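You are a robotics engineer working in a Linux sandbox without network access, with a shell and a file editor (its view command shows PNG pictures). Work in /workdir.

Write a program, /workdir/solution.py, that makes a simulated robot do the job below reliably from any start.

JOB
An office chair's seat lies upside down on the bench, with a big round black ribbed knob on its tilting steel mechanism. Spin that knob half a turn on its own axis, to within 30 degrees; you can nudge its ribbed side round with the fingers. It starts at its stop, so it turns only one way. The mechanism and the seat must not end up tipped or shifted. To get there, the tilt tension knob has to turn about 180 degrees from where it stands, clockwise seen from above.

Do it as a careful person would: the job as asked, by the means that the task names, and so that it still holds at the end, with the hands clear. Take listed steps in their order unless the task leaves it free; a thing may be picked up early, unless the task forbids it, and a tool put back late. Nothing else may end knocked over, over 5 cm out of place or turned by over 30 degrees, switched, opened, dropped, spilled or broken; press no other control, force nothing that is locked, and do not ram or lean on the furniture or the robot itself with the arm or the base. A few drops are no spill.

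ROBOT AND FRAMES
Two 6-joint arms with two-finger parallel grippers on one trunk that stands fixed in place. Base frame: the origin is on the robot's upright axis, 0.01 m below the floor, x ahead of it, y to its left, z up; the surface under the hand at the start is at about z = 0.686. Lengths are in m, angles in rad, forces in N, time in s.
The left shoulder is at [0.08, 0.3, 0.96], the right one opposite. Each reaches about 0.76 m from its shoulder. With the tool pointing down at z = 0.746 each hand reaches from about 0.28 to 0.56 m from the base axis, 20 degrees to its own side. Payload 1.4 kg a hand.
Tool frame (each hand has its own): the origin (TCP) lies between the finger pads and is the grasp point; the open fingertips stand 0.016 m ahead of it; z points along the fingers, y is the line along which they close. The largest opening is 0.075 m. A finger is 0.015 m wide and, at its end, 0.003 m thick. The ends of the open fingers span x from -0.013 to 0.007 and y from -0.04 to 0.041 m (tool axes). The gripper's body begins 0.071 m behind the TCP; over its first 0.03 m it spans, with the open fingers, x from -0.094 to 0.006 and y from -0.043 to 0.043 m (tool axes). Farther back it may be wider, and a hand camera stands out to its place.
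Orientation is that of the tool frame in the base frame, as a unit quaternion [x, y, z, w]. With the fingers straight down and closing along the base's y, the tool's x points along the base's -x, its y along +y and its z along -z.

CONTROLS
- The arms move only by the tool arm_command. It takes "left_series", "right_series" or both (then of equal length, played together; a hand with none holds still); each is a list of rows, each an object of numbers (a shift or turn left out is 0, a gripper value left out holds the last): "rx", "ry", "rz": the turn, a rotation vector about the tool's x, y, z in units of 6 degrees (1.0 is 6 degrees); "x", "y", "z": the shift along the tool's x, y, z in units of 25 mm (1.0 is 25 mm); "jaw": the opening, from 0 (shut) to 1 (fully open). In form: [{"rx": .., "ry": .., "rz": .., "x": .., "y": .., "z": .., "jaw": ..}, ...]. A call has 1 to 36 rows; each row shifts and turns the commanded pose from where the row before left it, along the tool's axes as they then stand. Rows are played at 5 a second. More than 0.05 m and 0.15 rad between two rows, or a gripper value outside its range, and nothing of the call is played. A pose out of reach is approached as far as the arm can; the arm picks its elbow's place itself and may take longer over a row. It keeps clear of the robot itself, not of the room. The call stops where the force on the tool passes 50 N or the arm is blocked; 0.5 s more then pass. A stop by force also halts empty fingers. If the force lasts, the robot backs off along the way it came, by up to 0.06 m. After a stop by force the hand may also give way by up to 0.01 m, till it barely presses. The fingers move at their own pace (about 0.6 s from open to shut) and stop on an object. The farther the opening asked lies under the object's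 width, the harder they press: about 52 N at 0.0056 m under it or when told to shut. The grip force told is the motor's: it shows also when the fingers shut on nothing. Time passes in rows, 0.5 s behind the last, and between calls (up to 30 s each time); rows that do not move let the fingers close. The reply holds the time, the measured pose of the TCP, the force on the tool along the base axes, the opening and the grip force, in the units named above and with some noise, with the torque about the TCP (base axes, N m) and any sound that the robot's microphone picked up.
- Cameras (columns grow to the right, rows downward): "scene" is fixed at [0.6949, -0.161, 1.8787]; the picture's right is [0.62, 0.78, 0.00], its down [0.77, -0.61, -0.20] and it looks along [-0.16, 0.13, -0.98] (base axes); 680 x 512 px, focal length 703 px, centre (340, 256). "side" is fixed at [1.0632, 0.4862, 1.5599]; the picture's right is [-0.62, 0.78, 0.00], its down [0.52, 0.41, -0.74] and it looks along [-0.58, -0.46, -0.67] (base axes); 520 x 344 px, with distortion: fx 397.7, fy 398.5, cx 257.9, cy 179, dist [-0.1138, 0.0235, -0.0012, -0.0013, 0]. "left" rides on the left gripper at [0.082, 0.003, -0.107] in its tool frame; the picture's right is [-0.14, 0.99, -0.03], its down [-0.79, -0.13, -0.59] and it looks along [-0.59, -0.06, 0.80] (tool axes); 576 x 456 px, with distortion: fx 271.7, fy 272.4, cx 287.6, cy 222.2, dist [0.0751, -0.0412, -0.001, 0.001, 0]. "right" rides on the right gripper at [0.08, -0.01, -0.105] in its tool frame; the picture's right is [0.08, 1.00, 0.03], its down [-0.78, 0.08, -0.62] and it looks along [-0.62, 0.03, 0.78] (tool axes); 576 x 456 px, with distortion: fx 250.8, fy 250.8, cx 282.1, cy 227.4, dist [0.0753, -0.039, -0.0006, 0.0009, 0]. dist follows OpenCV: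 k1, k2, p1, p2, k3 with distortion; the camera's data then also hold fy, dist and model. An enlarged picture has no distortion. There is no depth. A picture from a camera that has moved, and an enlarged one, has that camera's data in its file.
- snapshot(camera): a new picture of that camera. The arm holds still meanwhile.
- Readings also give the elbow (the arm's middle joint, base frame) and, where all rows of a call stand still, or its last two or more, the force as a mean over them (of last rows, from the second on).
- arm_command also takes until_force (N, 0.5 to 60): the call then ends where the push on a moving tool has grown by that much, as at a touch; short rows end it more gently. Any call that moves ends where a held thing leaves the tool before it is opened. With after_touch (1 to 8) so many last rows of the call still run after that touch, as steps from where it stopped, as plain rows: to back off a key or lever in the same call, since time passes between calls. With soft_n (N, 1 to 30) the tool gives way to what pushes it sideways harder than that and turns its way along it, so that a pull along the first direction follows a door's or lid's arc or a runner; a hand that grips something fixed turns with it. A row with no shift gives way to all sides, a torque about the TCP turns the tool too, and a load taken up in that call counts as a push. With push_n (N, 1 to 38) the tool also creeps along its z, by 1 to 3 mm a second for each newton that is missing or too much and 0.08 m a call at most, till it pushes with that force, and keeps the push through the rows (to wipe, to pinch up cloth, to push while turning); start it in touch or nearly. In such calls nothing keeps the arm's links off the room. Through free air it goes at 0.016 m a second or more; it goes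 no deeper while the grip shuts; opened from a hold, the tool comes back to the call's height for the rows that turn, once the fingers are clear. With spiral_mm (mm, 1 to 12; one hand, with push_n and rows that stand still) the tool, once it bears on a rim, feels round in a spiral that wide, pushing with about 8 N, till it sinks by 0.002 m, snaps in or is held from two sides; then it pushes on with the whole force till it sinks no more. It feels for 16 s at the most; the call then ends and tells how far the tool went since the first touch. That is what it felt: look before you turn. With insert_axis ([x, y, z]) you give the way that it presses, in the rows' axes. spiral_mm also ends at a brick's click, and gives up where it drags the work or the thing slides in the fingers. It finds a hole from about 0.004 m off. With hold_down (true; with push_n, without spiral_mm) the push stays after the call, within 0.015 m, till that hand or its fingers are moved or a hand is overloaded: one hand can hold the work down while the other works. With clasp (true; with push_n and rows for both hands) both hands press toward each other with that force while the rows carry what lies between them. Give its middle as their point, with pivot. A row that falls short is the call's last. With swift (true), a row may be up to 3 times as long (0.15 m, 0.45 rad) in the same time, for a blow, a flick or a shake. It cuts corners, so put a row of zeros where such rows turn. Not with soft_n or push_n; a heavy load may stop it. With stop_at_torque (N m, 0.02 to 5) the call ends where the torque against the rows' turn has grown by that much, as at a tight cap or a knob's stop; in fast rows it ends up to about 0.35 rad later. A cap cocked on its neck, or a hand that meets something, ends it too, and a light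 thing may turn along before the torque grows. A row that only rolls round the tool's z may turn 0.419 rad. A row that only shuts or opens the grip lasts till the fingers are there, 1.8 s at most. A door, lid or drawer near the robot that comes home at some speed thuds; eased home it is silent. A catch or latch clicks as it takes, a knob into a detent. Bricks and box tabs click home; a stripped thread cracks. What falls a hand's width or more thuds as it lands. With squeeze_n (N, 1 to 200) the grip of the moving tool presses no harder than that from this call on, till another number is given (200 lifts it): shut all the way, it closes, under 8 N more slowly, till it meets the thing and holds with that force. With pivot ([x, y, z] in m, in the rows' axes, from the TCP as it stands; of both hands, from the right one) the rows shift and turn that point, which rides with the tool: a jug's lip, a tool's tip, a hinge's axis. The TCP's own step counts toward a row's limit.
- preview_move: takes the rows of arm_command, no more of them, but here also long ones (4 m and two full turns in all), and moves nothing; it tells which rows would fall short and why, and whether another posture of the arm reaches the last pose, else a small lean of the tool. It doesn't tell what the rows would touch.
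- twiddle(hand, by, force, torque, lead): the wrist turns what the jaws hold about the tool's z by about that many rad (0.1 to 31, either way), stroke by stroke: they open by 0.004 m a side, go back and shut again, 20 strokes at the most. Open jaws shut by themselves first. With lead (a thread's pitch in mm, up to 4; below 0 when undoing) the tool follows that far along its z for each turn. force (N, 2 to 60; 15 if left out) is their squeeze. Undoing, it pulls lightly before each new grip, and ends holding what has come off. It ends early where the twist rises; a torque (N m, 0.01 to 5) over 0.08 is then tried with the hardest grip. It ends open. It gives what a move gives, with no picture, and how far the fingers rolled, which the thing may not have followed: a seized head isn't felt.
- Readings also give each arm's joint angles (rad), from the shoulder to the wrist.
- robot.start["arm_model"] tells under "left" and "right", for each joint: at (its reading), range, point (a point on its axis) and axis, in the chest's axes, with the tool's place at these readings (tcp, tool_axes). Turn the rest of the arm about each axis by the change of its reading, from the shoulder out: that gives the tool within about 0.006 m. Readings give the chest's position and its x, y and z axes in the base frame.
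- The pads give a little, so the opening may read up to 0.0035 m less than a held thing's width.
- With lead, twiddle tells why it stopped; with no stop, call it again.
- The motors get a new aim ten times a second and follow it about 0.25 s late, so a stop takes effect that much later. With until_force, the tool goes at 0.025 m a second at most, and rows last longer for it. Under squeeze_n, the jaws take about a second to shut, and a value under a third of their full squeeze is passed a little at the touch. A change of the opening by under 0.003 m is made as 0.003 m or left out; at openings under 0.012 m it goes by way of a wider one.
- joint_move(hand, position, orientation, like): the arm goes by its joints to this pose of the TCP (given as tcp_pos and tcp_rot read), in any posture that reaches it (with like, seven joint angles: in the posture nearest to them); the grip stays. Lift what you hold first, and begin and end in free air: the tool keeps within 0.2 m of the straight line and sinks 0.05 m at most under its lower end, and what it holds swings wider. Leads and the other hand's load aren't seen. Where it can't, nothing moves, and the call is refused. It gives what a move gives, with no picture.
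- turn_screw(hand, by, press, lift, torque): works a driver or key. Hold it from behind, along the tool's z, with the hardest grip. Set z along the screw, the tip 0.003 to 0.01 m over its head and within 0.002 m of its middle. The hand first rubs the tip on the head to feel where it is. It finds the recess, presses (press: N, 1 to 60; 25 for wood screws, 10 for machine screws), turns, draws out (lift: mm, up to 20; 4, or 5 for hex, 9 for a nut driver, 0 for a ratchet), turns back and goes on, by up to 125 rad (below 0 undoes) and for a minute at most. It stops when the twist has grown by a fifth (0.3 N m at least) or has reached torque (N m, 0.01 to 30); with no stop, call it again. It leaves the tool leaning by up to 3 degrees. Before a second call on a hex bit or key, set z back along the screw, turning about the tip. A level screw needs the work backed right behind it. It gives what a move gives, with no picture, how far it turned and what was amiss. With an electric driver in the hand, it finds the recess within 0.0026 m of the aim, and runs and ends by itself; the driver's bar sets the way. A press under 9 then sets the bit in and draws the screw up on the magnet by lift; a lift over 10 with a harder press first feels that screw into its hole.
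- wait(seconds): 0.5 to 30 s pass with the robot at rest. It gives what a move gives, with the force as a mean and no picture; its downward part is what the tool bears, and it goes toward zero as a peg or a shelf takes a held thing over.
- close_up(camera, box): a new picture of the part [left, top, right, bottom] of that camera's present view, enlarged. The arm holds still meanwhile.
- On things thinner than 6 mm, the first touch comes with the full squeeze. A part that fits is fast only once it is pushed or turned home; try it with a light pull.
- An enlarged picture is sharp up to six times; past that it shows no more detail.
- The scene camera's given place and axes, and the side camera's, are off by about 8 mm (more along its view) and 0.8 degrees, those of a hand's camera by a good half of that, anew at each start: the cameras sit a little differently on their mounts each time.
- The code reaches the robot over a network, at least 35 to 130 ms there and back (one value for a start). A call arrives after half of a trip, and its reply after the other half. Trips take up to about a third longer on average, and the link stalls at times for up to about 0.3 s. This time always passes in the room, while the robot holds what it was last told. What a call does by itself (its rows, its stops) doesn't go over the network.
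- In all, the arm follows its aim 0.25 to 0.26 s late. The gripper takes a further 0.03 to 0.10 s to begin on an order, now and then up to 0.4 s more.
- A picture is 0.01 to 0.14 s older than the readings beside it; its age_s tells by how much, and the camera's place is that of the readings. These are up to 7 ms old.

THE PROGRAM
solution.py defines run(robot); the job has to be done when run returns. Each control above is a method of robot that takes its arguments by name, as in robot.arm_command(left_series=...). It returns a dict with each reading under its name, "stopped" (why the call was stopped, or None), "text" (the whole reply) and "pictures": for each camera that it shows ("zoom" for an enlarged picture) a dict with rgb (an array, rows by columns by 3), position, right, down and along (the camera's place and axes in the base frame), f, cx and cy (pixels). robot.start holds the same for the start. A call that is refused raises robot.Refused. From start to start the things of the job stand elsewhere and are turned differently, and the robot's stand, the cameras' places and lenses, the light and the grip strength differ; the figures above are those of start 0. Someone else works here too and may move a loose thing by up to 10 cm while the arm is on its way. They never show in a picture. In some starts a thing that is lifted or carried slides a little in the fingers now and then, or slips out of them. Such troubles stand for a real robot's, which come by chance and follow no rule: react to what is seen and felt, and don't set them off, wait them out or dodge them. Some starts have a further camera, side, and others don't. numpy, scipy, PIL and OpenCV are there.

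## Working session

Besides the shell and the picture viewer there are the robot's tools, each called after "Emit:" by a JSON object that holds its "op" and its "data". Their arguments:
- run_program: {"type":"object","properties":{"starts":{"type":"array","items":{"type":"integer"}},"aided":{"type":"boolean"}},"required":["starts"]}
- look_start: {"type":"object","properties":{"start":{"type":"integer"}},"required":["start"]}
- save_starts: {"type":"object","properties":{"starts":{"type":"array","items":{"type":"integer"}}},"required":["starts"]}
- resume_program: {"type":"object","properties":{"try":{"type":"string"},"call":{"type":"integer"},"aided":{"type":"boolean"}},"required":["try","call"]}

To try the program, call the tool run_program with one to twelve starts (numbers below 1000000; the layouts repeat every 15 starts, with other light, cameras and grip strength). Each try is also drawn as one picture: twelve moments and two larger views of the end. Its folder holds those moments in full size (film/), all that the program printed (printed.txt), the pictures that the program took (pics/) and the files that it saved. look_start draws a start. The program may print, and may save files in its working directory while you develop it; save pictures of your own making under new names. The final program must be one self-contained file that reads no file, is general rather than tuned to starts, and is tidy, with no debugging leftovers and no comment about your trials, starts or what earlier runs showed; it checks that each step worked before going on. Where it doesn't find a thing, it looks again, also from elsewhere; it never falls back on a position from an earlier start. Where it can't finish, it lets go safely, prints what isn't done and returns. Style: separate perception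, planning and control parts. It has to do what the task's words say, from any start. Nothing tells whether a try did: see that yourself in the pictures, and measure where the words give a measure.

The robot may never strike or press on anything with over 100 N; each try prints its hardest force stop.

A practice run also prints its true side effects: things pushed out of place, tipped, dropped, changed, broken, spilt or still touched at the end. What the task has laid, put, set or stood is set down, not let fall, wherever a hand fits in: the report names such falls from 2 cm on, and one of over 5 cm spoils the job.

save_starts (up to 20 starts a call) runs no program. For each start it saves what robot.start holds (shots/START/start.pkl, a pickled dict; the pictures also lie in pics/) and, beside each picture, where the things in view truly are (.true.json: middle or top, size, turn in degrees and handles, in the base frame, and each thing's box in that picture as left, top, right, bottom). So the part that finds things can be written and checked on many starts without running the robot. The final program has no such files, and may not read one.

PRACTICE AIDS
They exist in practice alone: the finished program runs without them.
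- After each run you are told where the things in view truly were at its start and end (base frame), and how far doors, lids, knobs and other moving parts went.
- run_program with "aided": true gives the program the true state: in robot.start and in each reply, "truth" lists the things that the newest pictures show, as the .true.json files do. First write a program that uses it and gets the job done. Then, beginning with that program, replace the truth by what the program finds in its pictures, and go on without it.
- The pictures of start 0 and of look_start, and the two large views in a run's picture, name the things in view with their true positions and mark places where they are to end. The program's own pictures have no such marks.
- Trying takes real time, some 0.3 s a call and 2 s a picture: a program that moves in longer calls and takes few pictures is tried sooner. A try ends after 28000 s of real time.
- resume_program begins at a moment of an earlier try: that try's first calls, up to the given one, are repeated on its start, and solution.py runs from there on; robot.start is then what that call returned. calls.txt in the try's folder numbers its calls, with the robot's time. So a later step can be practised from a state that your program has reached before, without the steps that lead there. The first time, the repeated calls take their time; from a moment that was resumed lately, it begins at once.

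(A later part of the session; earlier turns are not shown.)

```bash
cd /workdir && sed -n 1,480p solution.py
```

```text
"""Turn the tilt tension knob of an upturned office chair half a turn clockwise.

The gas lift stands right beside the knob and the knob is out of reach from above, so one hand takes
its ribbed side from the side and works it round like a ratchet: grip, swing about the knob's axis,
let go, swing back. The hand's camera centres the fingers and counts the ribs that go by.

Lengths are in m and angles in rad; places are in the base frame unless said otherwise.
"""
from dataclasses import dataclass, replace
from itertools import product
from typing import NamedTuple

import cv2
import numpy as np
from scipy.ndimage import gaussian_filter1d, maximum_filter
from scipy.spatial.transform import Rotation

DEG = np.pi / 180
UP = np.array([0.0, 0.0, 1.0])


class Failed(Exception):
    """A step of the job didn't work."""


class Stuck(Failed):
    """A step didn't work, and trying again could do harm."""


# ======================================================================================== geometry

def unit(v):
    return v / np.linalg.norm(v, axis=-1, keepdims=True)


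def heading(angle):
    """Level unit vector(s) at this angle from the x axis."""
    return np.stack([np.cos(angle), np.sin(angle), np.zeros_like(angle)], axis=-1)


def bearing(v):
    return float(np.arctan2(v[1], v[0]))


def wrap(angle, period=2 * np.pi):
    return (angle + period / 2) % period - period / 2


def turn(rotvec):
    return cv2.Rodrigues(np.asarray(rotvec, float))[0]


def rotvec(matrix):
    return Rotation.from_matrix(matrix).as_rotvec()


class Pose(NamedTuple):
    pos: np.ndarray
    rot: np.ndarray

    def to(self, other):
        """The shift and the turn (six numbers, base axes) that lead to the other pose."""
        return np.r_[other.pos - self.pos, rotvec(other.rot @ self.rot.T)]

    def moved(self, step):
        return Pose(self.pos + step[:3], turn(step[3:]) @ self.rot)


# The mechanism's shape at scale 1, in its own frame: the origin is in the knob, x points to the gas lift.
KNOB_RADIUS, OVER_RIBS = 0.0282, 0.0583
RIM_RADIUS, RIM_LEVEL = 0.0243, 0.0193
LIFT_OFFSET = 0.085
LIFT_FOOT = np.array([LIFT_OFFSET, 0, 0])
COLUMN_RADIUS, TUBE_RADIUS, CAP_RADIUS = 0.0135, 0.0245, 0.021
TUBE_FOOT, TUBE_TOP = 0.122, 0.332
PLATE_LEVEL = -0.077
PLATE_HALF = np.array([(-61, 0), (-61, 62), (-32, 62), (-18, 48), (100, 48), (125, 52), (145, 62), (158, 77),
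                       (162, 90), (186, 88), (186, 65), (167, 38), (165, 0)]) / 1000
LEVER = np.linspace([0.05, -0.04, -0.050], [0.08, -0.20, -0.036], 9)
RIBS = 12
RIB_PITCH = 2 * np.pi / RIBS


@dataclass(frozen=True)
class Work:
    """Where the mechanism is and how big. lean is its seeming tilt, which is the arm's reading error."""
    knob: np.ndarray
    yaw: float
    scale: float
    lean: tuple = (0.0, 0.0, 0.0)

    @property
    def axes(self):
        return turn(self.lean) @ turn(self.yaw * UP)

    def to_base(self, points):
        return self.knob + self.scale * np.asarray(points) @ self.axes.T

    def to_own(self, points):
        return (points - self.knob) @ self.axes / self.scale

    def pinned(self, own_point, place):
        """The mechanism shifted so that this point of it lies at the place."""
        return replace(self, knob=self.knob + place - self.to_base(own_point))

    def at_height(self, height, eye):
        """The mechanism with its knob at another height that looks the same from the eye."""
        ratio = (height - eye[2]) / (self.knob[2] - eye[2])
        return replace(self, knob=eye + (self.knob - eye) * ratio, scale=self.scale * ratio)


# ====================================================================================== perception

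LOWEST, MIDDLE, HIGHEST = 0.74, 0.86, 0.98     # the heights at which the knob is sought
SMALLEST, LARGEST = 0.85, 1.22                 # the scales at which it is sought
YAWS = np.arange(0, 360, 5) * DEG

# The least scores that count as a find.
GOOD_ABOVE, GOOD_ASIDE, GOOD_LOOKOUT, GOOD_CLOSE, GOOD_FINGERS, GOOD_RIBS = 0.32, 0.38, 0.27, 0.34, 0.35, 0.3


class View:
    """A picture with its camera; shift corrects the camera's place."""

    def __init__(self, picture, shift=0.0):
        self.picture = picture
        self.eye = np.array(picture["position"], float) + shift
        self.axes = np.array([picture["right"], picture["down"], picture["along"]], float)
        self.image = np.sqrt(np.asarray(picture["rgb"], np.float32) / 255)
        self.size = self.image.shape[1::-1]
        self.clear = np.ones(self.image.shape[:2], np.float32)      # 0 where something blocks the view

    def project(self, points):
        data = self.picture
        local = (points - self.eye) @ self.axes.T
        depth = np.maximum(local[..., 2], 1e-3)
        x, y = local[..., 0] / depth, local[..., 1] / depth
        k1, k2, p1, p2, k3 = data.get("dist", np.zeros(5))
        r2 = np.minimum(x * x + y * y, 2.5)
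        gain = 1 + r2 * (k1 + r2 * (k2 + r2 * k3)) + 2 * (p1 * y + p2 * x)
        return np.stack([data["cx"] + data["f"] * (x * gain + p2 * r2),
                         data["cy"] + data.get("fy", data["f"]) * (y * gain + p1 * r2)], axis=-1)

    def block(self, corners):
        """Mark what a convex body with these corners hides."""
        cv2.fillConvexPoly(self.clear, cv2.convexHull(self.project(corners).astype(np.int32)), 0)

    def pixels_per_metre(self, point):
        return self.picture["f"] / max((point - self.eye) @ self.axes[2], 0.02)

    def box_round(self, point, half):
        """The part of the picture that shows what lies within half of the point."""
        middle, reach = self.project(point), half * self.pixels_per_metre(point)
        box = np.clip(np.r_[middle - reach, middle + reach], 0, self.size * 2).astype(int)
        if min(box[2:] - box[:2]) < 0.5 * reach:
            raise Failed("the mechanism is out of the camera's view")
        return box.tolist()


def sample(image, pixels):
    pixels = np.clip(pixels, -1e4, 1e4).astype(np.float32)
    return cv2.remap(image, pixels[..., 0], pixels[..., 1], cv2.INTER_LINEAR)


def edge_field(image, blur, soft=0.012):
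    """For each pixel, cosine and sine of twice the edge normal's angle, times a strength below 1."""
    smooth = cv2.GaussianBlur(image, (0, 0), blur)
    gx, gy = (cv2.Sobel(smooth, cv2.CV_32F, *order, scale=blur / 8) for order in ((1, 0), (0, 1)))
    xx, xy, yy = (gx * gx).mean(axis=2), (gx * gy).mean(axis=2), (gy * gy).mean(axis=2)
    size = np.sqrt(xx + yy) + 1e-6
    return np.dstack([xx - yy, 2 * xy]) / (size * (size + soft))[..., None]


def agreement(field, pixels, normals):
    """How well the edges at each row of pixels run across that row's normal, from -1 to 1."""
    nx, ny = normals.T
    return np.einsum("ijk,ki->ij", sample(field, pixels), [nx * nx - ny * ny, 2 * nx * ny])


def pieces(corners, spacing):
    """A polyline as short pieces, shaped (piece, end, xyz)."""
    corners = np.asarray(corners, float)
    runs = [np.linspace(a, b, 2 + int(np.linalg.norm(b - a) / spacing)) for a, b in zip(corners, corners[1:])]
    return np.vstack([np.stack([run[:-1], run[1:]], axis=1) for run in runs])


def in_picture(view, outline):
    """The middles and the normals of an outline's pieces, in pixels."""
    ends = view.project(outline)
    return ends.mean(axis=1), unit((ends[:, 1] - ends[:, 0])[:, ::-1] * [1, -1] + 1e-9)


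def behind_cylinder(points, eye, x, radius, foot, top):
    """Which points an upright cylinder hides from the eye."""
    start, ray = points[:, :2] - [x, 0], eye - points
    square = (ray[:, :2] ** 2).sum(axis=1)
    middle = -(start * ray[:, :2]).sum(axis=1) / square
    inside = middle ** 2 - ((start ** 2).sum(axis=1) - radius ** 2) / square
    passage = np.maximum(middle + np.sqrt(np.maximum(inside, 0)) * [[-1], [1]], 0)
    heights = points[:, 2] + passage * ray[:, 2]
    return (passage[1] > passage[0]) & (heights.max(axis=0) > foot) & (heights.min(axis=0) < top)


def mechanism_outline(eye, with_plate):
    """The edges of the mechanism that show from the eye, all in its own frame."""
    def ring(x, radius, level, whole=False):
        angles = bearing(eye - [x, 0, 0]) + (np.linspace(-np.pi, np.pi, 41) if whole else np.linspace(-1.3, 1.3, 17))
        return pieces([x, 0, level] + radius * heading(angles), 1)

    def flanks(x, profile, spacing):
        radii, levels = np.array(profile).T
        toward = eye - [x, 0, 0]
        aside = np.arccos(min(radii.max() / np.hypot(*toward[:2]), 1))
        return np.vstack([pieces([x, 0, 0] + np.outer(radii, heading(bearing(toward) + sign * aside))
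                                 + np.outer(levels, UP), spacing) for sign in (-1, 1)])

    from_above = unit(eye)[2] > 0.45
    parts = [ring(0, RIM_RADIUS, RIM_LEVEL, from_above), ring(0, 0.0287, -0.0147), ring(0, 0.0298, -0.0365),
             ring(LIFT_OFFSET, TUBE_RADIUS, TUBE_FOOT),
             flanks(0, [(KNOB_RADIUS, 0.0125), (KNOB_RADIUS, -0.0123)], 0.002),
             flanks(LIFT_OFFSET, [(COLUMN_RADIUS, 0.0), (COLUMN_RADIUS, TUBE_FOOT)], 0.006),
             flanks(LIFT_OFFSET, [(TUBE_RADIUS, TUBE_FOOT), (TUBE_RADIUS, TUBE_TOP - 0.03)], 0.012)]
    if from_above:
        parts += [ring(0, 0.0076, 0.022, True), ring(0, 0.018, 0.022, True),
                  ring(LIFT_OFFSET, CAP_RADIUS, TUBE_TOP, True)]
    else:
        parts += [ring(0, 0.0268, -0.021), ring(0, 0.0257, -0.031),
                  flanks(0, [(RIM_RADIUS, RIM_LEVEL), (KNOB_RADIUS, 0.0125)], 0.0015),
                  flanks(0, [(0.0287, -0.0147), (0.0287, -0.0185), (0.0268, -0.021)], 0.001),
                  flanks(0, [(0.0257, -0.031), (0.0257, -0.0355)], 0.0015)]
    if with_plate:
        parts += [pieces(np.c_[PLATE_HALF * [1, sign], np.full(len(PLATE_HALF), PLATE_LEVEL)], 0.007)
                  for sign in (-1, 1)]
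    outline = np.vstack(parts)
    solids = [(0, 0.0235, -0.021, 0.018), (LIFT_OFFSET, 0.012, PLATE_LEVEL, TUBE_FOOT),
              (LIFT_OFFSET, 0.023, TUBE_FOOT, TUBE_TOP - 0.005)]
    return outline[~np.any([behind_cylinder(outline.mean(axis=1), eye, *solid) for solid in solids], axis=0)]


def finger_outline(side):
    """The edges of the open fingers as their own camera sees them, in the tool frame."""
    finger = [[(6, 40.5, -53.5), (6, 37.4, 15), (6, 39.3, 14.5), (6, 44.3, -12.5), (6, 59, -48), (6, 60.3, -54),
               (6, 60.3, -61.5)], [(-3, 37.4, 15), (-55, 39.9, -40)]]
    bases = [[(6, 41, -61.5), (6, 60, -61.5)], [(6, -5, -63.3), (6, -41, -63.3)], [(6, -31, -68), (6, -59, -68)]]
    lines = finger + [np.multiply(line, [1, -1, 1]) for line in finger] + bases
    mirror = [1, 1 if side == "right" else -1, 1]
    return np.vstack([pieces(np.multiply(line, mirror) / 1000, 0.002) for line in lines])


def hand_blocks():
    """The corners of the open fingers and of their slide, with a margin, in the tool frame."""
    finger = [(8, 36, 17), (8, 42, 17), (-5, 36, 17), (8, 63, -50), (8, 38, -63), (8, 63, -63), (-57, 38, -38)]
    slide = list(product((8, -25), (-63, 63), (-60, -100)))
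    return [np.array(block) / 1000 for block in (finger, np.multiply(finger, [1, -1, 1]), slide)]


def best_shift(field, view, outline, reach, step):
    """The shift of the outline in the picture that puts it best on edges: its score and its pixels."""
    middles, normals = in_picture(view, outline)
    offsets = step * np.arange(-round(reach / step), round(reach / step) + 1)
    shifts = np.array(list(product(offsets, offsets)))
    scores = agreement(field, middles[:, None] + shifts, normals).mean(axis=0)
    return scores.max(), shifts[scores.argmax()]


def snap(field, view, outline_at, spread, widths):
    """Draw an outline onto the edges near it, from ever less far off (widths, in pixels).

    outline_at gives the outline for a vector of changes whose likely sizes are spread.
    Returns the changes and how well each piece then lies on an edge (NaN where it doesn't show).
    """
    spread = np.asarray(spread, float)
    change = np.zeros(len(spread))
    for width in np.repeat(widths, 4):
        middles, normals = in_picture(view, outline_at(change * spread))
        slopes = np.column_stack([((in_picture(view, outline_at((change + nudge) * spread))[0] - middles)
                                   * normals).sum(axis=1) / 0.01 for nudge in 0.01 * np.eye(len(spread))])
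        offsets = np.linspace(-2, 2, 41) * width
        pull = np.maximum(agreement(field, middles[:, None] + offsets[:, None] * normals[:, None], normals), 0)
        pull = pull ** 3 * np.exp(-0.5 * (offsets / width) ** 2)
        weights = pull.max(axis=1) / (pull.max(axis=1) + 0.05) / width ** 2
        change += np.linalg.solve(slopes.T @ (slopes * weights[:, None]) + np.eye(len(spread)),
                                  slopes.T @ (weights * offsets[pull.argmax(axis=1)]) - change)
    middles, normals = in_picture(view, outline_at(change * spread))
    shown = sample(view.clear, middles[:, None])[:, 0] > 0.5
    return change * spread, np.where(shown, agreement(field, middles[:, None], normals)[:, 0], np.nan)


class Fit(NamedTuple):
    score: float
    work: Work

    def if_over(self, least):
        return self.work if self.score > least else None


def best_of(fits, count):
    return [fit.work for fit in sorted(fits, key=lambda fit: -fit.score)[:count]]


def shifted(field, view, work, outline, reach, step):
    """The mechanism moved across the view, by up to reach pixels, till this outline of it lies best on edges."""
    score, shift = best_shift(field, view, work.to_base(outline), reach, step)
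    return Fit(score, replace(work, knob=work.knob + shift @ view.axes[:2] / view.pixels_per_metre(work.knob)))


def fit_mechanism(view, guesses, reach, grain, spread, with_plate):
    """Fit the mechanism's outline to the picture, starting within reach of one of the guesses.

    grain is the size of detail that the search goes by; spread tells how far the place, the yaw and
    the lean may then change.
    """
    density = view.pixels_per_metre(np.mean([guess.knob for guess in guesses], axis=0))
    cell = max(grain * density, 1.0)
    fine = edge_field(view.image, max(0.3 * cell, 0.8)) * view.clear[..., None]
    coarse = cv2.GaussianBlur(fine, (0, 0), 0.7 * cell)

    def snapped(work):
        def changed(by):
            return Work(work.knob + by[:3], work.yaw + by[3], work.scale, tuple(work.lean + np.r_[by[4:], 0]))

        outline = mechanism_outline(work.to_own(view.eye), with_plate)
        change, support = snap(fine, view, lambda by: changed(by).to_base(outline),
                               np.repeat(spread, [3, 1, 2]), cell * np.array([2, 1, 0.5]))
        return Fit(np.nansum(support) / max(np.isfinite(support).sum(), len(support) / 2), changed(change))

    rough = [shifted(coarse, view, work, mechanism_outline(work.to_own(view.eye), with_plate), reach * density, cell)
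             for work in guesses]
    return max(map(snapped, best_of(rough, 4)), key=lambda fit: fit.score)


def level_circles(view, count=12):
    """Centres and radii of the clearest level circles within the arms' reach, taken at middle height."""
    cell = 0.001
    x, y = np.meshgrid(np.arange(0.15, 1.05, cell), np.arange(-0.6, 0.6, cell))
    field = edge_field(sample(view.image, view.project(np.dstack([x, y, np.full_like(x, MIDDLE)]))), 1.5)
    radii = np.arange(0.019, 0.042, 0.001)
    around = np.add.outer(1j * np.arange(-45, 46), np.arange(-45, 46))
    scores = []
    for radius in radii:
        ring = np.exp(-0.5 * (np.abs(around) - radius / cell) ** 2)
        kernel = ring * np.exp(2j * np.angle(around)) / ring.sum()
        scores.append(cv2.filter2D(field[..., 0], -1, kernel.real) + cv2.filter2D(field[..., 1], -1, kernel.imag))
    best, which = np.max(scores, axis=0), np.argmax(scores, axis=0)
    peaks = sorted(map(tuple, np.argwhere((best == maximum_filter(best, 21)) & (best > 0.1))), key=lambda at: -best[at])
    return [(np.array([x[at], y[at], MIDDLE]), radii[which[at]]) for at in peaks[:count]]


class Sighting(NamedTuple):
    """The mechanism as one far view shows it, which leaves its distance open."""
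    camera: str
    eye: np.ndarray
    work: Work

    def scale_at(self, knob):
        """How big the mechanism is if its knob is there."""
        return self.work.scale * np.linalg.norm(knob - self.eye) / np.linalg.norm(self.work.knob - self.eye)

    def candidates(self, count):
        """Mechanisms of likely height and size that all look the same in that view."""
        ends = self.eye[2] + (self.work.knob[2] - self.eye[2]) * np.array([LARGEST, SMALLEST]) / self.work.scale
        return [self.work.at_height(z, self.eye) for z in np.linspace(*np.clip(ends, LOWEST, HIGHEST), count)]


def find_from_above(camera, view):
    """Find the mechanism by the round top of its knob or gas lift and the outline that goes with it."""
    guesses = []
    marks = [(RIM_RADIUS, [0, 0, RIM_LEVEL]), (CAP_RADIUS, [LIFT_OFFSET, 0, TUBE_TOP])]
    for (centre, seen), (radius, place), yaw in product(level_circles(view), marks, YAWS):
        work = Work(centre, yaw, seen / radius).pinned(place, centre).at_height(MIDDLE, view.eye)
        if 0.75 < work.scale < 1.35:
            guesses.append(work)
    if not guesses:
        return None
    work = fit_mechanism(view, guesses, 0.003, 0.003, (0.03, 0.1, 1e-4), True).if_over(GOOD_ABOVE)
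    return Sighting(camera, view.eye, work) if work else None


def find_from_aside(camera, view):
    """Find the mechanism by its upright gas lift and the outline that goes with it."""
    field = cv2.GaussianBlur(edge_field(view.image, 0.8) * view.clear[..., None], (0, 0), 1.3)
    lifts = []
    for aside, distance, scale, roll in product(np.arange(-40, 41, 10) * DEG, np.geomspace(0.27, 0.75, 9),
                                                np.geomspace(0.68, 1.6, 12), np.array([-3, 0, 3]) * DEG):
        yaw = bearing(-view.axes[2]) + aside
        work = Work(np.r_[view.eye[:2], MIDDLE] - distance * heading(yaw), yaw, scale, tuple(roll * heading(yaw)))
        outline = mechanism_outline(work.to_own(view.eye), False)
        lifts.append(shifted(field, view, work, outline[outline[:, 0, 0] > LIFT_OFFSET / 2], 24, 2))
    guesses = [replace(work, yaw=yaw).pinned(LIFT_FOOT, work.to_base(LIFT_FOOT))
               for work, yaw in product(best_of(lifts, 12), YAWS)]
    work = fit_mechanism(view, guesses, 0.012, 0.003, (0.03, 0.1, 0.06), True).if_over(GOOD_ASIDE)
    return Sighting(camera, view.eye, work) if work else None


def find_from_lookout(view, sighting):
    """Find the mechanism along a sighting's line of sight, which tells its height and so its size."""
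    ahead = heading(bearing(sighting.work.knob - view.eye))
    guesses = [replace(work, lean=tuple(ahead * roll * DEG))
               for work, roll in product(sighting.candidates(17), (-4, 0, 4))]
    work = fit_mechanism(view, guesses, 0.05, 0.003, (0.015, 0.06, 0.06), True).if_over(GOOD_LOOKOUT)
    return replace(work, scale=sighting.scale_at(work.knob)) if work else None


def find_close(view, work, reach):
    """Find the knob, within reach of where it is expected, in a close-up from the side."""
    ahead = unit(work.knob - view.eye)
    guesses = [replace(work, knob=work.knob + ahead * farther) for farther in np.linspace(-0.8, 0.8, 5) * reach]
    return fit_mechanism(view, guesses, reach, 0.001, (0.01, 0.02, 0.03), False).if_over(GOOD_CLOSE)


def camera_offset(picture, pose, side):
    """How far the hand's camera is from its given place (tool axes), by where it sees the fingers."""
    view = View(picture)
    outline = pose.pos + finger_outline(side) @ pose.rot.T
    field = edge_field(view.image, 0.9)
    coarse = cv2.GaussianBlur(field, (0, 0), 1.5)
    density = view.pixels_per_metre(outline.mean(axis=(0, 1)))
    fits = []
    for depth in np.arange(-0.016, 0.017, 0.004):
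        _, pixels = best_shift(coarse, view, outline + depth * view.axes[2], 0.012 * density, 2)
        rough = np.r_[pixels / density, depth] @ view.axes
        fine, support = snap(field, view, lambda by: outline + rough + by, [0.005] * 3, [3, 1.5, 1])
        fits.append((np.nanmean(support), -(rough + fine) @ pose.rot))
    return max(fits, key=lambda fit: fit[0])


def rib_phase(view, work):
    """The ribs' azimuth on the mechanism, up to their pitch, or None if they don't show clearly."""
    step = 0.25 * DEG
    angles = bearing(work.to_own(view.eye)) + np.arange(-60 * DEG, 60 * DEG, step)
    side = (KNOB_RADIUS - 0.001) * heading(angles) + np.linspace(-0.012, 0.010, 80)[:, None, None] * UP
    profile = np.log(sample(view.image, view.project(work.to_base(side))).mean(axis=(0, 2)) + 0.02)
    bend = np.gradient(gaussian_filter1d(profile, 0.7 * DEG / step, order=1))
    relief = gaussian_filter1d(np.sqrt(np.abs(bend)), 1 * DEG / step)
    window = np.hanning(len(angles))
    relief -= np.average(relief, weights=window)
    wave = np.average(relief * np.exp(1j * RIBS * angles), weights=window)
    clarity = abs(wave) / np.sqrt(np.average(relief ** 2, weights=window) / 2 + 1e-12)
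    return np.angle(wave) / RIBS if clarity > GOOD_RIBS else None

# ======================================================================================== planning

STROKE = 17.5 * DEG       # less than the ribs' pitch, so that counting them is unambiguous
AZIMUTH_STEP = 2.5 * DEG
PITCHES = np.array([20, 24, 28, 32]) * DEG
LOOKOUTS = [(45 * DEG, 0.16, 0.14), (40 * DEG, 0.20, 0.17), (55 * DEG, 0.13, 0.18)]     # pitch, back, lift
WAY_OUT = [(0.033, 0.0), (0.06, 0.005), (0.10, 0.03)]                                   # back, lift


class ArmModel:
    """Kinematics and outline of one arm."""

    def __init__(self, start, side):
        model = start["arm_model"][side]
        chest, origin = np.array(start["chest axes"]), np.array(start["chest position"])
        self.side = side
        self.used = [i for i, (low, high) in enumerate(model["range"]) if high > low]
        self.rest = np.array(model["at"])[self.used]
        self.low, self.high = np.array(model["range"])[self.used].T
        self.points = np.array(model["point"])[self.used] @ chest + origin
        self.axes = unit(np.array(model["axis"])[self.used] @ chest)
        self.tool = Pose(np.array(model["tcp"]) @ chest + origin,
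                         turn(rotvec((np.array(model["tool_axes"]) @ chest).T)))
        picture = start["pictures"][side]
        camera = np.array(picture["position"]) - 0.0125 * np.array(picture["along"])
        self.hand_balls = self._hand_balls((camera - self.tool.pos) @ self.tool.rot)

    @staticmethod
    def _hand_balls(camera):
        """Balls (x, y, z, radius; tool frame) that outline the open hand and its camera."""
        balls = [(*camera, 0.015)] + [(-0.044, 0, z, 0.035) for z in (-0.11, -0.15, -0.185)]
        for z, back, y in [(0.016, -0.003, 0.041), (-0.012, -0.029, 0.049), (-0.04, -0.055, 0.058),
                           (-0.055, -0.094, 0.063), (-0.071, -0.094, 0.063), (-0.087, -0.094, 0.043)]:
            balls += [(x, sign * y, z, 0) for x in np.linspace(0.006, back, 6) for sign in (-1, 1)]
        return np.array(balls)

    def forward(self, joints):
        """The tool's pose, and a point and the direction of each joint's axis."""
        rot, shift, points, axes = np.eye(3), np.zeros(3), [], []
        for point, axis, angle in zip(self.points, self.axes, joints - self.rest):
```

```bash
cd /workdir && sed -n 480,945p solution.py
```

```text
        for point, axis, angle in zip(self.points, self.axes, joints - self.rest):
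            points.append(rot @ point + shift)
            axes.append(rot @ axis)
            rot = rot @ turn(axis * angle)
            shift = points[-1] - rot @ point
        return Pose(rot @ self.tool.pos + shift, rot @ self.tool.rot), np.array(points), np.array(axes)

    def inverse(self, goal):
        """Joint angles for this pose in the arm's usual posture, or None."""
        joints = self.rest
        for _ in range(30):
            pose, points, axes = self.forward(joints)
            error = pose.to(goal) * [1, 1, 1, 0.2, 0.2, 0.2]
            if np.linalg.norm(error) < 2e-4:
                return joints
            jacobian = np.vstack([np.cross(axes, pose.pos - points).T, 0.2 * axes.T])
            step = jacobian.T @ np.linalg.solve(jacobian @ jacobian.T + 1e-4 * np.eye(6), error)
            joints = np.clip(joints + step * min(1, 0.3 / np.abs(step).max()), self.low, self.high)
        return None

    def balls(self, joints):
        """Centres and radii of balls that outline the arm and the hand."""
        pose, (_, shoulder, elbow, wrist, neck, _), _ = self.forward(joints)
        links = np.vstack([(shoulder + elbow) / 2, np.linspace(elbow, wrist, 7), neck])
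        return (np.vstack([pose.pos + self.hand_balls[:, :3] @ pose.rot.T, links]),
                np.r_[self.hand_balls[:, 3], np.full(len(links), 0.06)])

    def slack(self, joints):
        """About how far the tool can go before the arm is stretched out or a joint is at its end."""
        _, (_, shoulder, elbow, wrist, *_), _ = self.forward(joints)
        length = np.linalg.norm
        reach = length(elbow - shoulder) + length(wrist - elbow) - length(wrist - shoulder)
        return min(1.5 * reach, 0.1 * np.minimum(joints - self.low, self.high - joints).min())


def clearance(arm, joints, work):
    """The arm's least distance from the gas lift, the lever and the seat."""
    centres, radii = arm.balls(joints)
    own = work.to_own(centres)
    off_axis = np.hypot(own[:, 0] - LIFT_OFFSET, own[:, 1])

    def from_cylinder(radius, foot, top):
        beyond = np.maximum(foot - own[:, 2], own[:, 2] - top)
        return np.maximum(off_axis - radius, beyond)

    gaps = [from_cylinder(COLUMN_RADIUS, PLATE_LEVEL, TUBE_FOOT),
            from_cylinder(TUBE_RADIUS, TUBE_FOOT, TUBE_TOP),
            np.linalg.norm(own[:, None] - LEVER, axis=2).min(axis=1) - 0.012,
            own[:, 2] - PLATE_LEVEL - 0.003]
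    return float((np.min(gaps, axis=0) * work.scale - radii).min())


class Stance(NamedTuple):
    """How the hand faces the knob: from this azimuth, pitched down, so far back and up, with level jaws."""
    azimuth: float
    pitch: float
    back: float = 0.003
    lift: float = 0.0

    def pose(self, work):
        lean, out = turn(work.lean), heading(self.azimuth)
        along = -out * np.cos(self.pitch) - UP * np.sin(self.pitch)
        across = np.cross(out, UP)
        return Pose(work.knob + lean @ (self.back * out + self.lift * UP),
                    lean @ np.column_stack([np.cross(across, along), across, along]))

    def swing(self, angle):
        """Stances from this one on, clockwise about the knob's axis."""
        count = 2 + int(angle / (5 * DEG))
        return [self._replace(azimuth=self.azimuth - part) for part in np.linspace(0, angle, count)]


def room_at(arm, pose, works):
    """The smaller of the pose's clearance and the arm's slack there; below 0 if it is out of reach."""
    joints = arm.inverse(pose)
    if joints is None:
        return -1.0
    return min([arm.slack(joints)] + [clearance(arm, joints, work) for work in works])


def azimuths_for(arm, work, step):
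    return bearing(arm.points[0] - work.knob) + np.arange(-80 * DEG, 80 * DEG, step)


def plan_grip(arm, work):
    """The grip whose stroke has the most room between the gas lift and the end of the arm's reach, and that room."""
    azimuths = azimuths_for(arm, work, AZIMUTH_STEP)
    span = round(STROKE / AZIMUTH_STEP)
    grips = {}
    for pitch in PITCHES:
        room = [room_at(arm, Stance(azimuth, pitch).pose(work), [work]) for azimuth in azimuths]
        grips.update({Stance(azimuths[i], pitch): min(room[i - span:i + 1]) for i in range(span, len(room))})
    best = max(grips, key=lambda grip: grips[grip] - 0.002 * abs(grip.azimuth - azimuths.mean()))
    return best, grips[best]


def plan_way_in(arm, work, grip):
    """Stances that lead up to the grip, bent aside where the straight way has little room."""
    way = [grip]
    for back, lift in WAY_OUT:
        merits = {}
        for aside in AZIMUTH_STEP * np.arange(-4, 5):
            stance = Stance(way[0].azimuth + aside, grip.pitch, back, lift)
            merits[stance] = min(room_at(arm, stance.pose(work), [work]), 0.02) - 0.03 * abs(aside)
        way.insert(0, max(merits, key=merits.get))
    return way[:-1]


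def plan_lookout(arm, works, wanted):
    """The pose nearest to the wanted stance that is well clear of all these mechanisms, or None."""
    middle = works[len(works) // 2]
    azimuths = sorted(azimuths_for(arm, middle, 5 * DEG), key=lambda azimuth: abs(wrap(azimuth - wanted.azimuth)))
    poses = (wanted._replace(azimuth=azimuth).pose(middle) for azimuth in azimuths)
    return next((pose for pose in poses if room_at(arm, pose, works) > 0.03), None)


def plan_rest(arm):
    """A pose high before the arm's own shoulder, out of the way, from which its camera overlooks the bench."""
    place = arm.points[0] + [0.26, 0, 0.18]
    return Stance(bearing(place - [0.6, 0, 0]), 45 * DEG, 0.0).pose(Work(place, 0.0, 1.0))


def plan_path(arm, joints, goal, works, other_arm):
    """Poses that lead to the goal clear of the work and of the other arm's balls."""
    end = arm.inverse(goal)
    if end is None:
        raise Failed("the %s arm can't reach the pose it needs" % arm.side)

    def room(at):
        centres, radii = arm.balls(at)
        apart = np.linalg.norm(centres[:, None] - other_arm[0], axis=2) - radii[:, None] - other_arm[1]
        return min([apart.min()] + [clearance(arm, at, work) for work in works])

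    def drawn_in(pose, back, lift):
        inward = heading(bearing(arm.points[0] - pose.pos))
        return arm.inverse(Pose(pose.pos + back * inward + lift * UP, pose.rot))

    def through(stops):
        return np.vstack([np.linspace(a, b, 2 + int(np.abs(b - a).max() / 0.07))[1:]
                          for a, b in zip(stops, stops[1:])])

    detours = [[], [np.r_[end[0], joints[1:]]], [arm.inverse(plan_rest(arm))]]
    detours += [[drawn_in(pose, back, lift) for pose in (arm.forward(joints)[0], goal)]
                for back, lift in [(0, 0.06), (0.06, 0.06), (0.06, 0), (0.12, 0.03)]]
    ways = [through([joints, *stops, end]) for stops in detours if all(stop is not None for stop in stops)]
    ample = min(0.04, 0.9 * room(joints), 0.9 * room(end))
    rooms = [min(ample, *map(room, way)) for way in ways]
    if max(rooms) < min(0.015, room(joints) - 0.005, max(room(end) - 0.005, 0)):
        raise Failed("there is no clear way for the %s arm" % arm.side)
    return [arm.forward(at)[0] for at in ways[np.argmax(rooms)]]


# ========================================================================================= control

FRICTION = np.array([4, 15, 11, 8, 6, 5]) / 1000     # how far each joint trails its command


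class Hand:
    """Moves one hand to poses in the base frame, making up for the soft joints, and takes its pictures."""

    def __init__(self, robot, side):
        self.robot, self.side = robot, side
        self.model = ArmModel(robot.start, side)
        self.reading = robot.start
        self.first_pose = self.pose
        self.first_view = View(robot.start["pictures"][side])
        self.aim = self.pose                # the commanded pose, which the rows go on from
        self.camera_offset = np.zeros(3)

    def read(self, name):
        return np.array(self.reading["%s_%s" % (self.side, name)], float)

    @property
    def pose(self):
        return Pose(self.read("tcp_pos"), Rotation.from_quat(self.read("tcp_rot")).as_matrix())

    @property
    def joints(self):
        return self.read("joint angles")[self.model.used]

    def distance_to(self, pose):
        return np.linalg.norm(pose.pos - self.pose.pos)

    def _send(self, rows, **options):
        self.reading = self.robot.arm_command(**{self.side + "_series": rows}, **options)
        if self.reading["stopped"]:
            self.aim = self.pose
            raise Failed("the %s hand was stopped: %s" % (self.side, self.reading["stopped"]))

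    def _beyond(self, start, goal):
        """The pose to command so that each joint, coming from the start, gets to the goal despite its friction."""
        first, last = self.model.inverse(start), self.model.inverse(goal)
        if first is None or last is None:
            return goal
        return self.model.forward(last + np.clip(3 * (last - first), -FRICTION, FRICTION))[0]

    def follow(self, poses, shift=0.008, twist=0.026):
        """Go through the poses, by at most this shift and twist a row."""
        rows, aims = [], [self.aim]
        for start, goal in zip([self.pose] + poses, poses):
            step = aims[-1].to(self._beyond(start, goal))
            count = 1 + int(max(np.linalg.norm(step[:3]) / shift, np.linalg.norm(step[3:]) / twist))
            for _ in range(count):
                own = np.r_[step[:3] @ aims[-1].rot / 0.025, step[3:] @ aims[-1].rot / (6 * DEG)] / count
                rows.append(dict(zip(("x", "y", "z", "rx", "ry", "rz"), own.tolist())))
                aims.append(aims[-1].moved(step / count))
        for first in range(0, len(rows), 36):
            self._send(rows[first:first + 36])
            self.aim = aims[min(first + 36, len(rows))]
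        if self.distance_to(poses[-1]) > 0.04:
            raise Failed("the %s hand didn't get where it was sent" % self.side)

    def home_in(self, poses):
        """Follow the poses through free air, and allow from now on for what the hand misses the last one by."""
        self.follow(poses)
        self.aim = self.aim.moved(0.7 * poses[-1].to(self.pose))

    def travel(self, path):
        self.follow(path, shift=0.03, twist=0.12)

    def shut(self, force):
        """Shut the fingers; returns the width of what they hold."""
        self._send([{"jaw": 0.0}], squeeze_n=force)
        return float(self.read("opening"))

    def open(self):
        for _ in range(3):
            self._send([{"jaw": 1.0}])
            if self.read("opening") > 0.072:
                return
        raise Failed("the %s hand doesn't open" % self.side)

    def _view(self, picture):
        view = View(picture, self.pose.rot @ self.camera_offset)
        for corners in hand_blocks():
            view.block(self.pose.pos + corners @ self.pose.rot.T)
        return view

    def snapshot(self):
        """A view from the hand's camera. The open fingers in it tell where the camera really sits."""
        picture = self.robot.snapshot(camera=self.side)["pictures"][self.side]
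        score, offset = camera_offset(picture, self.pose, self.side)
        if score > GOOD_FINGERS:
            self.camera_offset = offset
        return self._view(picture)

    def close_up(self, point, half):
        """An enlarged view of what lies within half of the point."""
        own = (point - self.pose.pos) @ self.pose.rot - self.camera_offset
        box = self.first_view.box_round(self.first_pose.pos + self.first_pose.rot @ own, half)
        return self._view(self.robot.close_up(camera=self.side, box=box)["pictures"]["zoom"])


# ============================================================================================= job

GOAL = 180 * DEG
CLOSE_ENOUGH, ACCEPTED = 4 * DEG, 20 * DEG      # where the strokes end, and what passes once the hand is off
LIGHT_SQUEEZE, FIRM_SQUEEZE = 22, 40
ATTEMPTS, MOST_STROKES, MOST_SLIPS = 4, 30, 4


class Job:
    """The steps of the job, and what is known so far."""

    def __init__(self, robot):
        self.robot = robot
        self.hands = [Hand(robot, side) for side in ("left", "right")]
        self.fixed_cameras = [camera for camera in ("scene", "side") if camera in robot.start["pictures"]]
        self.hand = None            # the hand at work
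        self.obstacles = []         # the mechanism, in each place where it may be
        self.way_out = []           # the stances by which the hand backs off the knob
        self.sighting = None        # the mechanism as seen from afar,
        self.overview = None        # as last seen before the fingers hid the gas lift,
        self.work = None            # and as seen last of all
        self.grip = None            # the stance in which each stroke begins
        self.phase = None           # of the ribs, when they were last counted
        self.turned = 0.0           # how far the knob had turned by then
        self.swung = 0.0            # how far the hand has swung with the knob since then

    def attempt(self):
        try:
            self.survey()
            self.locate()
            self.approach()
            self.ratchet()
            self.back_off()
            self.count_ribs()
            if abs(self.turned - GOAL) > ACCEPTED:
                raise Failed("the knob didn't stay at half a turn")
        finally:
            self.withdraw()

    def go(self, hand, goal):
        other = next(one for one in self.hands if one is not hand)
        hand.travel(plan_path(hand.model, hand.joints, goal, self.obstacles, other.model.balls(other.joints)))

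    def note(self, work):
        """Keep a new estimate. Its lean holds near the knob only, so paths are planned without it."""
        self.work, self.obstacles = work, [Work(work.knob, work.yaw, work.scale)]

    def sight(self, camera):
        """Look for the mechanism with a fixed camera."""
        if camera not in self.fixed_cameras:
            return None
        return find_from_above(camera, View(self.robot.snapshot(camera=camera)["pictures"][camera]))

    def sightings(self):
        """Look with the fixed cameras, then again with the arms out of the way, then with the hands' cameras."""
        yield from map(self.sight, self.fixed_cameras)
        for hand in self.hands:
            self.go(hand, plan_rest(hand.model))
        yield from map(self.sight, self.fixed_cameras)
        for hand in self.hands:
            yield find_from_aside(hand.side, hand.snapshot())

    def survey(self):
        sighting = next(filter(None, self.sightings()), None)
        if sighting is None:
            raise Failed("no camera shows the mechanism")
        self.sighting, self.obstacles = sighting, sighting.candidates(3)

    def locate(self):
        """Choose a hand and find the knob's height with its camera, from a safe distance."""
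        plans = [(*plan_grip(hand.model, work), hand) for hand in self.hands for work in self.obstacles]
        grip, _, self.hand = max(plans, key=lambda plan: plan[1])
        self.hand.open()
        for lookout in LOOKOUTS:
            pose = plan_lookout(self.hand.model, self.obstacles, Stance(grip.azimuth, *lookout))
            if pose is None:
                continue
            self.go(self.hand, pose)
            self.sighting = self.sight(self.sighting.camera) or self.sighting     # it may have been moved meanwhile
            self.obstacles = self.sighting.candidates(3)
            work = find_from_lookout(self.hand.snapshot(), self.sighting)
            if work:
                self.note(work)
                return
        self.fixed_cameras.reverse()        # the next attempt begins with another view
        raise Failed("the hand's camera doesn't find the mechanism")

    def look(self):
        """Find the knob anew in a close-up, since the arm's reading errors change as it moves."""
        for half, reach in [(0.075, 0.025), (0.11, 0.05)]:
            view = self.hand.close_up(self.work.knob, half)
            work = find_close(view, self.work, reach)
            if work:
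                self.note(work)
                return view
        raise Failed("the knob isn't where it was")

    def poses(self, stances):
        return [stance.pose(self.work) for stance in stances]

    def line_up(self, way):
        """Go from the first stance to the last and check by the camera; returns its view.

        Friction and play spoil small corrections, so after a miss the whole last leg is taken again.
        """
        within = 0.0045 + 0.1 * way[-1].back
        for stances in [way[1:]] + 3 * [way[-2:]]:
            self.hand.home_in(self.poses(stances))
            view = self.look()
            miss = self.hand.distance_to(way[-1].pose(self.work))
            if miss < within:
                break
        if miss > 2.5 * within:
            raise Failed("the hand can't be lined up with the knob")
        return view

    def plan(self):
        self.grip, room = plan_grip(self.hand.model, self.work)
        if room <= 0:
            raise Failed("there is no room to turn the knob")
        return plan_way_in(self.hand.model, self.work, self.grip)

    def approach(self):
        """Bring the open fingers round the knob, step by step."""
        self.go(self.hand, self.plan()[0].pose(self.work))
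        self.look()
        outermost, *nearer = self.plan()
        self.way_out = [outermost]
        for stance in nearer:
            self.line_up([self.way_out[0], stance])
            self.way_out.insert(0, stance)
        self.overview = self.work
        self.count_ribs(self.line_up([self.way_out[0], self.grip]))

    def count_ribs(self, view=None):
        """Add what the knob has turned since the last count, and return that."""
        phase = rib_phase(view or self.look(), self.work)
        if phase is None:
            phase = rib_phase(self.hand.close_up(self.work.knob, 0.045), self.work)
        if phase is None:
            raise Failed("the knob's ribs don't show")
        likely = 0.7 * self.swung       # within half a pitch both of a full turn and of a full slip
        gain = 0.0 if self.phase is None else likely + wrap(self.phase - phase - likely, RIB_PITCH)
        self.phase, self.turned, self.swung = phase, self.turned + gain, 0.0
        return gain

    def stroke(self, angle, squeeze):
        """Grip the knob, swing clockwise, let go and swing back; returns how far the knob followed."""
        scale = self.hand.shut(squeeze) / OVER_RIBS
        if abs(scale / self.work.scale - 1) > 0.15:
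            raise Failed("the fingers didn't shut on the knob")
        self.work = replace(self.overview, knob=self.work.knob, scale=0.7 * self.work.scale + 0.3 * scale)
        swing = self.grip.swing(angle)
        self.swung += angle
        self.hand.follow(self.poses(swing[1:]))
        self.hand.open()
        return self.count_ribs(self.line_up(swing[::-1]))

    def ratchet(self):
        """Work the knob round to the goal, with a firmer grip once the fingers have slipped."""
        squeeze, slips = LIGHT_SQUEEZE, 0
        for _ in range(MOST_STROKES):
            if self.turned > GOAL - CLOSE_ENOUGH:
                return
            angle = min(STROKE, GOAL - self.turned + CLOSE_ENOUGH / 2)
            slips = slips + 1 if self.stroke(angle, squeeze) < angle / 2 else 0
            if slips == MOST_SLIPS:
                break
            if slips:
                squeeze = (squeeze + FIRM_SQUEEZE) / 2
        raise Stuck("the knob doesn't follow the fingers")

    def back_off(self):
        if self.way_out:
            self.hand.open()
            self.hand.follow(self.poses(self.way_out))
            self.way_out = []

    def withdraw(self):
        """Let go and bring the hand to rest, from wherever it is."""
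        if self.hand:
            try:
                self.back_off()
                self.go(self.hand, plan_rest(self.hand.model))
            except (Failed, self.robot.Refused) as trouble:
                raise Stuck("the %s hand isn't at rest: %s" % (self.hand.side, trouble)) from trouble
            self.hand = None

    def check_in_place(self):
        """Tell whether the mechanism lies as it did before the hand went to it."""
        after = self.sight(self.sighting.camera)
        if after is None:
            return "No fixed camera shows whether the mechanism stayed in place."
        old, new = (seen.work.at_height(self.work.knob[2], seen.eye) for seen in (self.sighting, after))
        shift, twist = np.linalg.norm(new.knob - old.knob), abs(wrap(new.yaw - old.yaw))
        if shift > 0.008 or twist > 4 * DEG:
            return "Not as asked: the mechanism has moved by %.0f mm and %.0f degrees." % (1000 * shift, twist / DEG)
        return "The mechanism stayed in place."


def run(robot):
    job = Job(robot)
    for attempt in range(1, ATTEMPTS + 1):
        try:
            job.attempt()
        except (Failed, robot.Refused) as trouble:
            print("Attempt %d ended: %s." % (attempt, trouble))
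            if isinstance(trouble, Stuck):
                break
        else:
            print("The knob is turned by %.0f degrees clockwise." % (job.turned / DEG), job.check_in_place())
            return
    print("Not finished: the knob is turned by %.0f of %.0f degrees." % (job.turned / DEG, GOAL / DEG))
```

View /workdir/runs/019_start316/film.png

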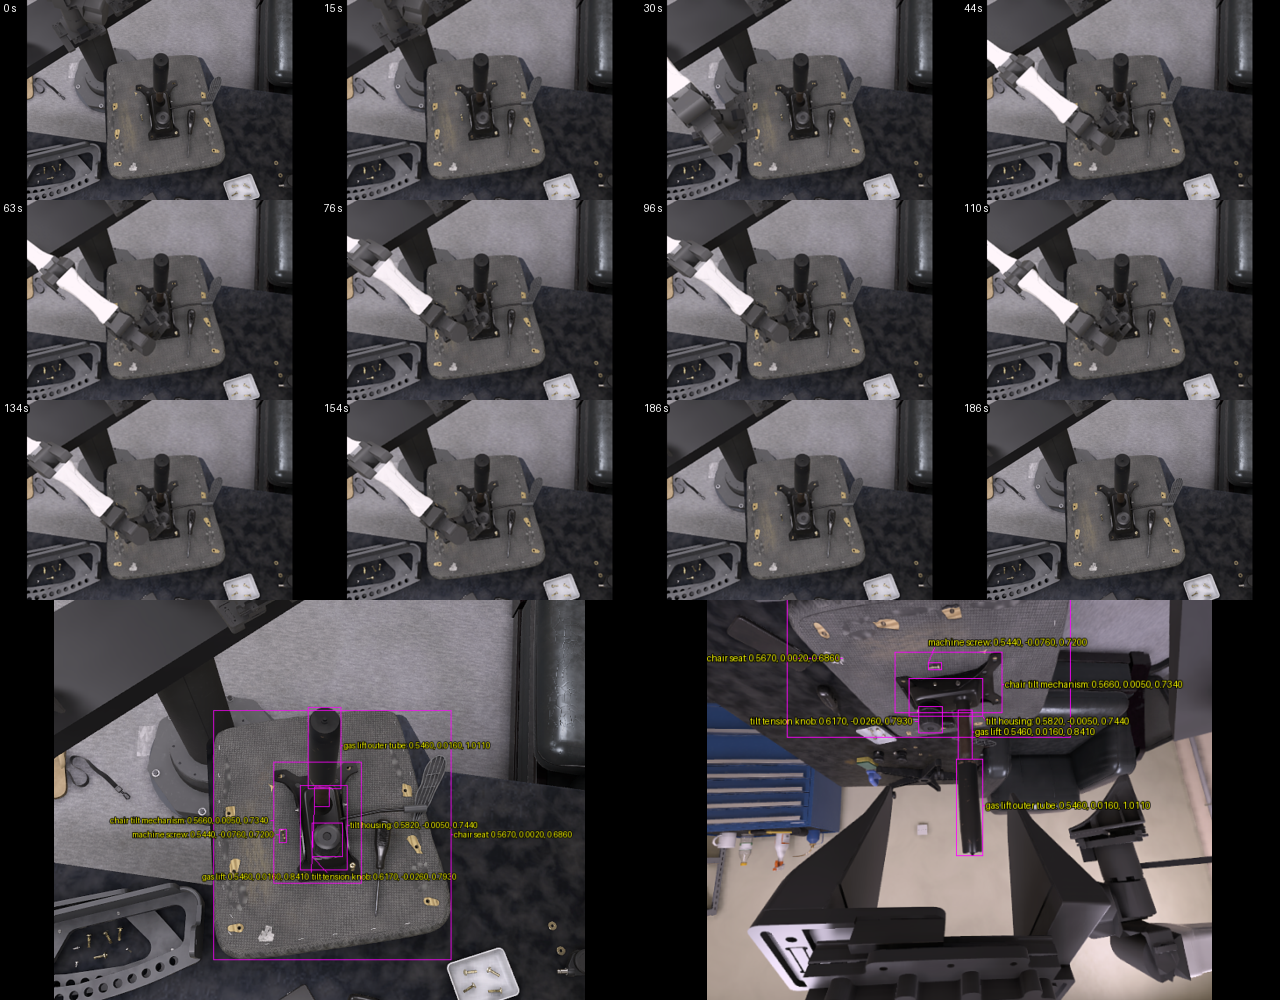

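```bash
cd /workdir && cat runs/019_start316/printed.txt; cut -c1-170 runs/019_start316/calls.txt; cat mk.sh; cat dev.py | head -120
```

```text
The knob is turned by 178 degrees clockwise. The mechanism stayed in place.
1 0.1 s snapshot
2 14.6 s arm_command
3 20.5 s arm_command
4 20.6 s snapshot
5 29.5 s snapshot
6 33.7 s arm_command
7 33.8 s close_up
8 37.4 s arm_command
9 37.5 s close_up
10 39.3 s arm_command
11 39.4 s close_up
12 41.3 s arm_command
13 41.4 s close_up
14 43.6 s arm_command
15 46.8 s arm_command
16 48.0 s arm_command
17 51.6 s arm_command
18 51.7 s close_up
19 53.8 s arm_command
20 56.8 s arm_command
21 57.9 s arm_command
22 61.3 s arm_command
23 61.4 s close_up
24 63.4 s arm_command
25 66.7 s arm_command
26 67.7 s arm_command
27 70.9 s arm_command
28 71.0 s close_up
29 73.0 s arm_command
30 76.3 s arm_command
31 77.3 s arm_command
32 80.5 s arm_command
33 80.7 s close_up
34 82.7 s arm_command
35 86.0 s arm_command
36 87.0 s arm_command
37 90.3 s arm_command
38 90.4 s close_up
39 92.5 s arm_command
40 95.7 s arm_command
41 96.7 s arm_command
42 100.1 s arm_command
43 100.3 s close_up
44 102.3 s arm_command
45 105.5 s arm_command
46 106.7 s arm_command
47 109.9 s arm_command
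48 110.0 s close_up
49 112.0 s arm_command
50 115.2 s arm_command
51 116.3 s arm_command
52 119.7 s arm_command
53 119.8 s close_up
54 121.8 s arm_command
55 125.1 s arm_command
56 126.1 s arm_command
57 129.3 s arm_command
58 129.4 s close_up
59 131.4 s arm_command
60 134.4 s arm_command
61 135.6 s arm_command
62 138.8 s arm_command
63 138.9 s close_up
64 140.9 s arm_command
65 144.0 s arm_command
66 145.0 s arm_command
67 148.2 s arm_command
68 148.3 s close_up
69 150.5 s arm_command
70 153.6 s arm_command
71 154.6 s arm_command
72 158.0 s arm_command
73 158.1 s close_up
74 160.2 s arm_command
75 163.4 s arm_command
76 164.4 s arm_command
77 167.7 s arm_command
78 167.8 s close_up
79 169.8 s arm_command
80 172.1 s arm_command
81 173.1 s arm_command
82 175.5 s arm_command
83 175.6 s close_up
84 176.6 s arm_command
85 180.2 s arm_command
86 180.4 s close_up
87 185.9 s arm_command
88 186.0 s snapshot
cd /workdir
cat src/a_head.py src/b_perc.py src/c_plan.py src/d_ctrl.py src/e_job.py > lib.py
if [ "$1" = dev ]; then cat lib.py dev.py $2 > solution.py; else cp lib.py solution.py; fi
python3 -c "import solution"


import pickle, traceback
np.set_printoptions(precision=1, suppress=True, linewidth=220, sign=' ', floatmode='fixed')
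_log = []
_calls = []
def L(*a): _log.append(' '.join(str(x) for x in a))
class _Spy:
    def __init__(s, r):
        s.r = r; s.start = r.start; s.Refused = r.Refused; s.t0 = {}
        s.truth(r.start)
    def truth(s, rep):
        out = ''
        for x in rep.get('truth') or []:
            s.t0.setdefault(x['name'], x); o = s.t0[x['name']]
            if x['name'] == 'tilt tension knob':
                out += ' KNOB %s d%s' % (x.get('now'), (np.array(x['pivot']) - o['pivot']) * 1e3)
            elif x['name'] == 'gas lift':
                out += ' LIFT d%s' % ((np.array(x['centre']) - o['centre']) * 1e3)
        return out
    def __getattr__(s, name):
        def call(**kw):
            rep = getattr(s.r, name)(**kw)
            if name == 'arm_command':
                side = 'left' if 'left_series' in kw else 'right'; rows = kw[side + '_series']
                h = [h for h in _job[0].hands if h.side == side][0]
                P = Pose(np.array(rep[side + '_tcp_pos']), Rotation.from_quat(rep[side + '_tcp_rot']).as_matrix())
                aim = h.aim
                for r in rows:
                    aim = Pose(aim.pos + aim.rot @ [.025 * r.get(k, 0) for k in 'xyz'], aim.rot @ turn([6 * DEG * r.get('r' + k, 0) for k in 'xyz']))
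                e = P.to(aim)
                L('t%.0f' % rep['clock'], 'rows', len(rows), 'jaw' if 'jaw' in rows[-1] else '   ', 'lag', e[:3] * 1e3, e[3:] / DEG, 'F', np.array(rep[side + '_contact_force']),
                  'Tz', rep[side + '_torque'][2], 'open %.1f' % (rep[side + '_opening'] * 1e3), rep[side + '_grip_force'], rep['stopped'] or '', s.truth(rep))
                _calls.append(dict(kind='arm', aim=tuple(aim), pose=tuple(P), rep={k: v for k, v in rep.items() if k != 'pictures'}))
            return rep
        return call
_job = []
_init = Job.__init__
def _ji(self, robot): _job.append(self); _init(self, robot)
Job.__init__ = _ji
_fm = fit_mechanism
def fit_mechanism(view, guesses, reach, grain, spread, plate):
    fit = _fm(view, guesses, reach, grain, spread, plate); j = _job[0]; w = fit.work; extra = ''
    name = 'close' if not plate else 'above' if reach < .01 else 'lookout'
    if name == 'close':
        P = j.hand.pose; out = -heading(bearing(P.rot[:, 2])); d = (P.pos - w.knob) @ turn(w.lean)
        extra = 'TCP back/side/up %s' % (np.array([d @ out, d @ np.cross(out, UP), d[2]]) * 1e3)
        _calls.append(dict(kind='fit', pose=tuple(P), work=(w.knob, w.yaw, w.scale, w.lean), eye=view.eye, score=fit.score))
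    L('   ', name, '%.2f' % fit.score, w.knob * 1e3, 'yaw %.1f s %.3f' % (w.yaw / DEG % 360, w.scale), np.array(w.lean[:2]) / DEG, extra)
    return fit
_rp = rib_phase
def rib_phase(view, work):
    global GOOD_RIBS
    r = _rp(view, work); keep = GOOD_RIBS; lo, hi = 0, 1
    for _ in range(6):
        GOOD_RIBS = (lo + hi) / 2
        if _rp(view, work) is None: hi = GOOD_RIBS
        else: lo = GOOD_RIBS
    GOOD_RIBS = keep
    L('    ribs %s clarity %.2f (before: %.1f)' % (r and round(r / DEG, 1), lo, _job[0].turned / DEG)); return r
_co = camera_offset
def camera_offset(*a):
    r = _co(*a); L('    camoff %.2f' % r[0], r[1] * 1e3); return r
_ps = plan_grip
def plan_grip(arm, work):
    r = _ps(arm, work); L('    grip', arm.side, 'room %.1f az %.1f pitch %.0f' % (r[1] * 1e3, r[0].azimuth / DEG % 360, r[0].pitch / DEG)); return r
_run = run
def run(robot):
    try:
        _run(_Spy(robot))
    except Exception:
        L(traceback.format_exc()); print(traceback.format_exc()[-300:])
    open('log.txt', 'w').write('\n'.join(_log) + '\n')
    pickle.dump((_calls, {k: v for k, v in robot.start.items()}), open('calls.pkl', 'wb'))
```

```bash
cd /workdir && cp solution.py final_v19.py && sh mk.sh dev && wc -l solution.py
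```

```text
1019 solution.py
```

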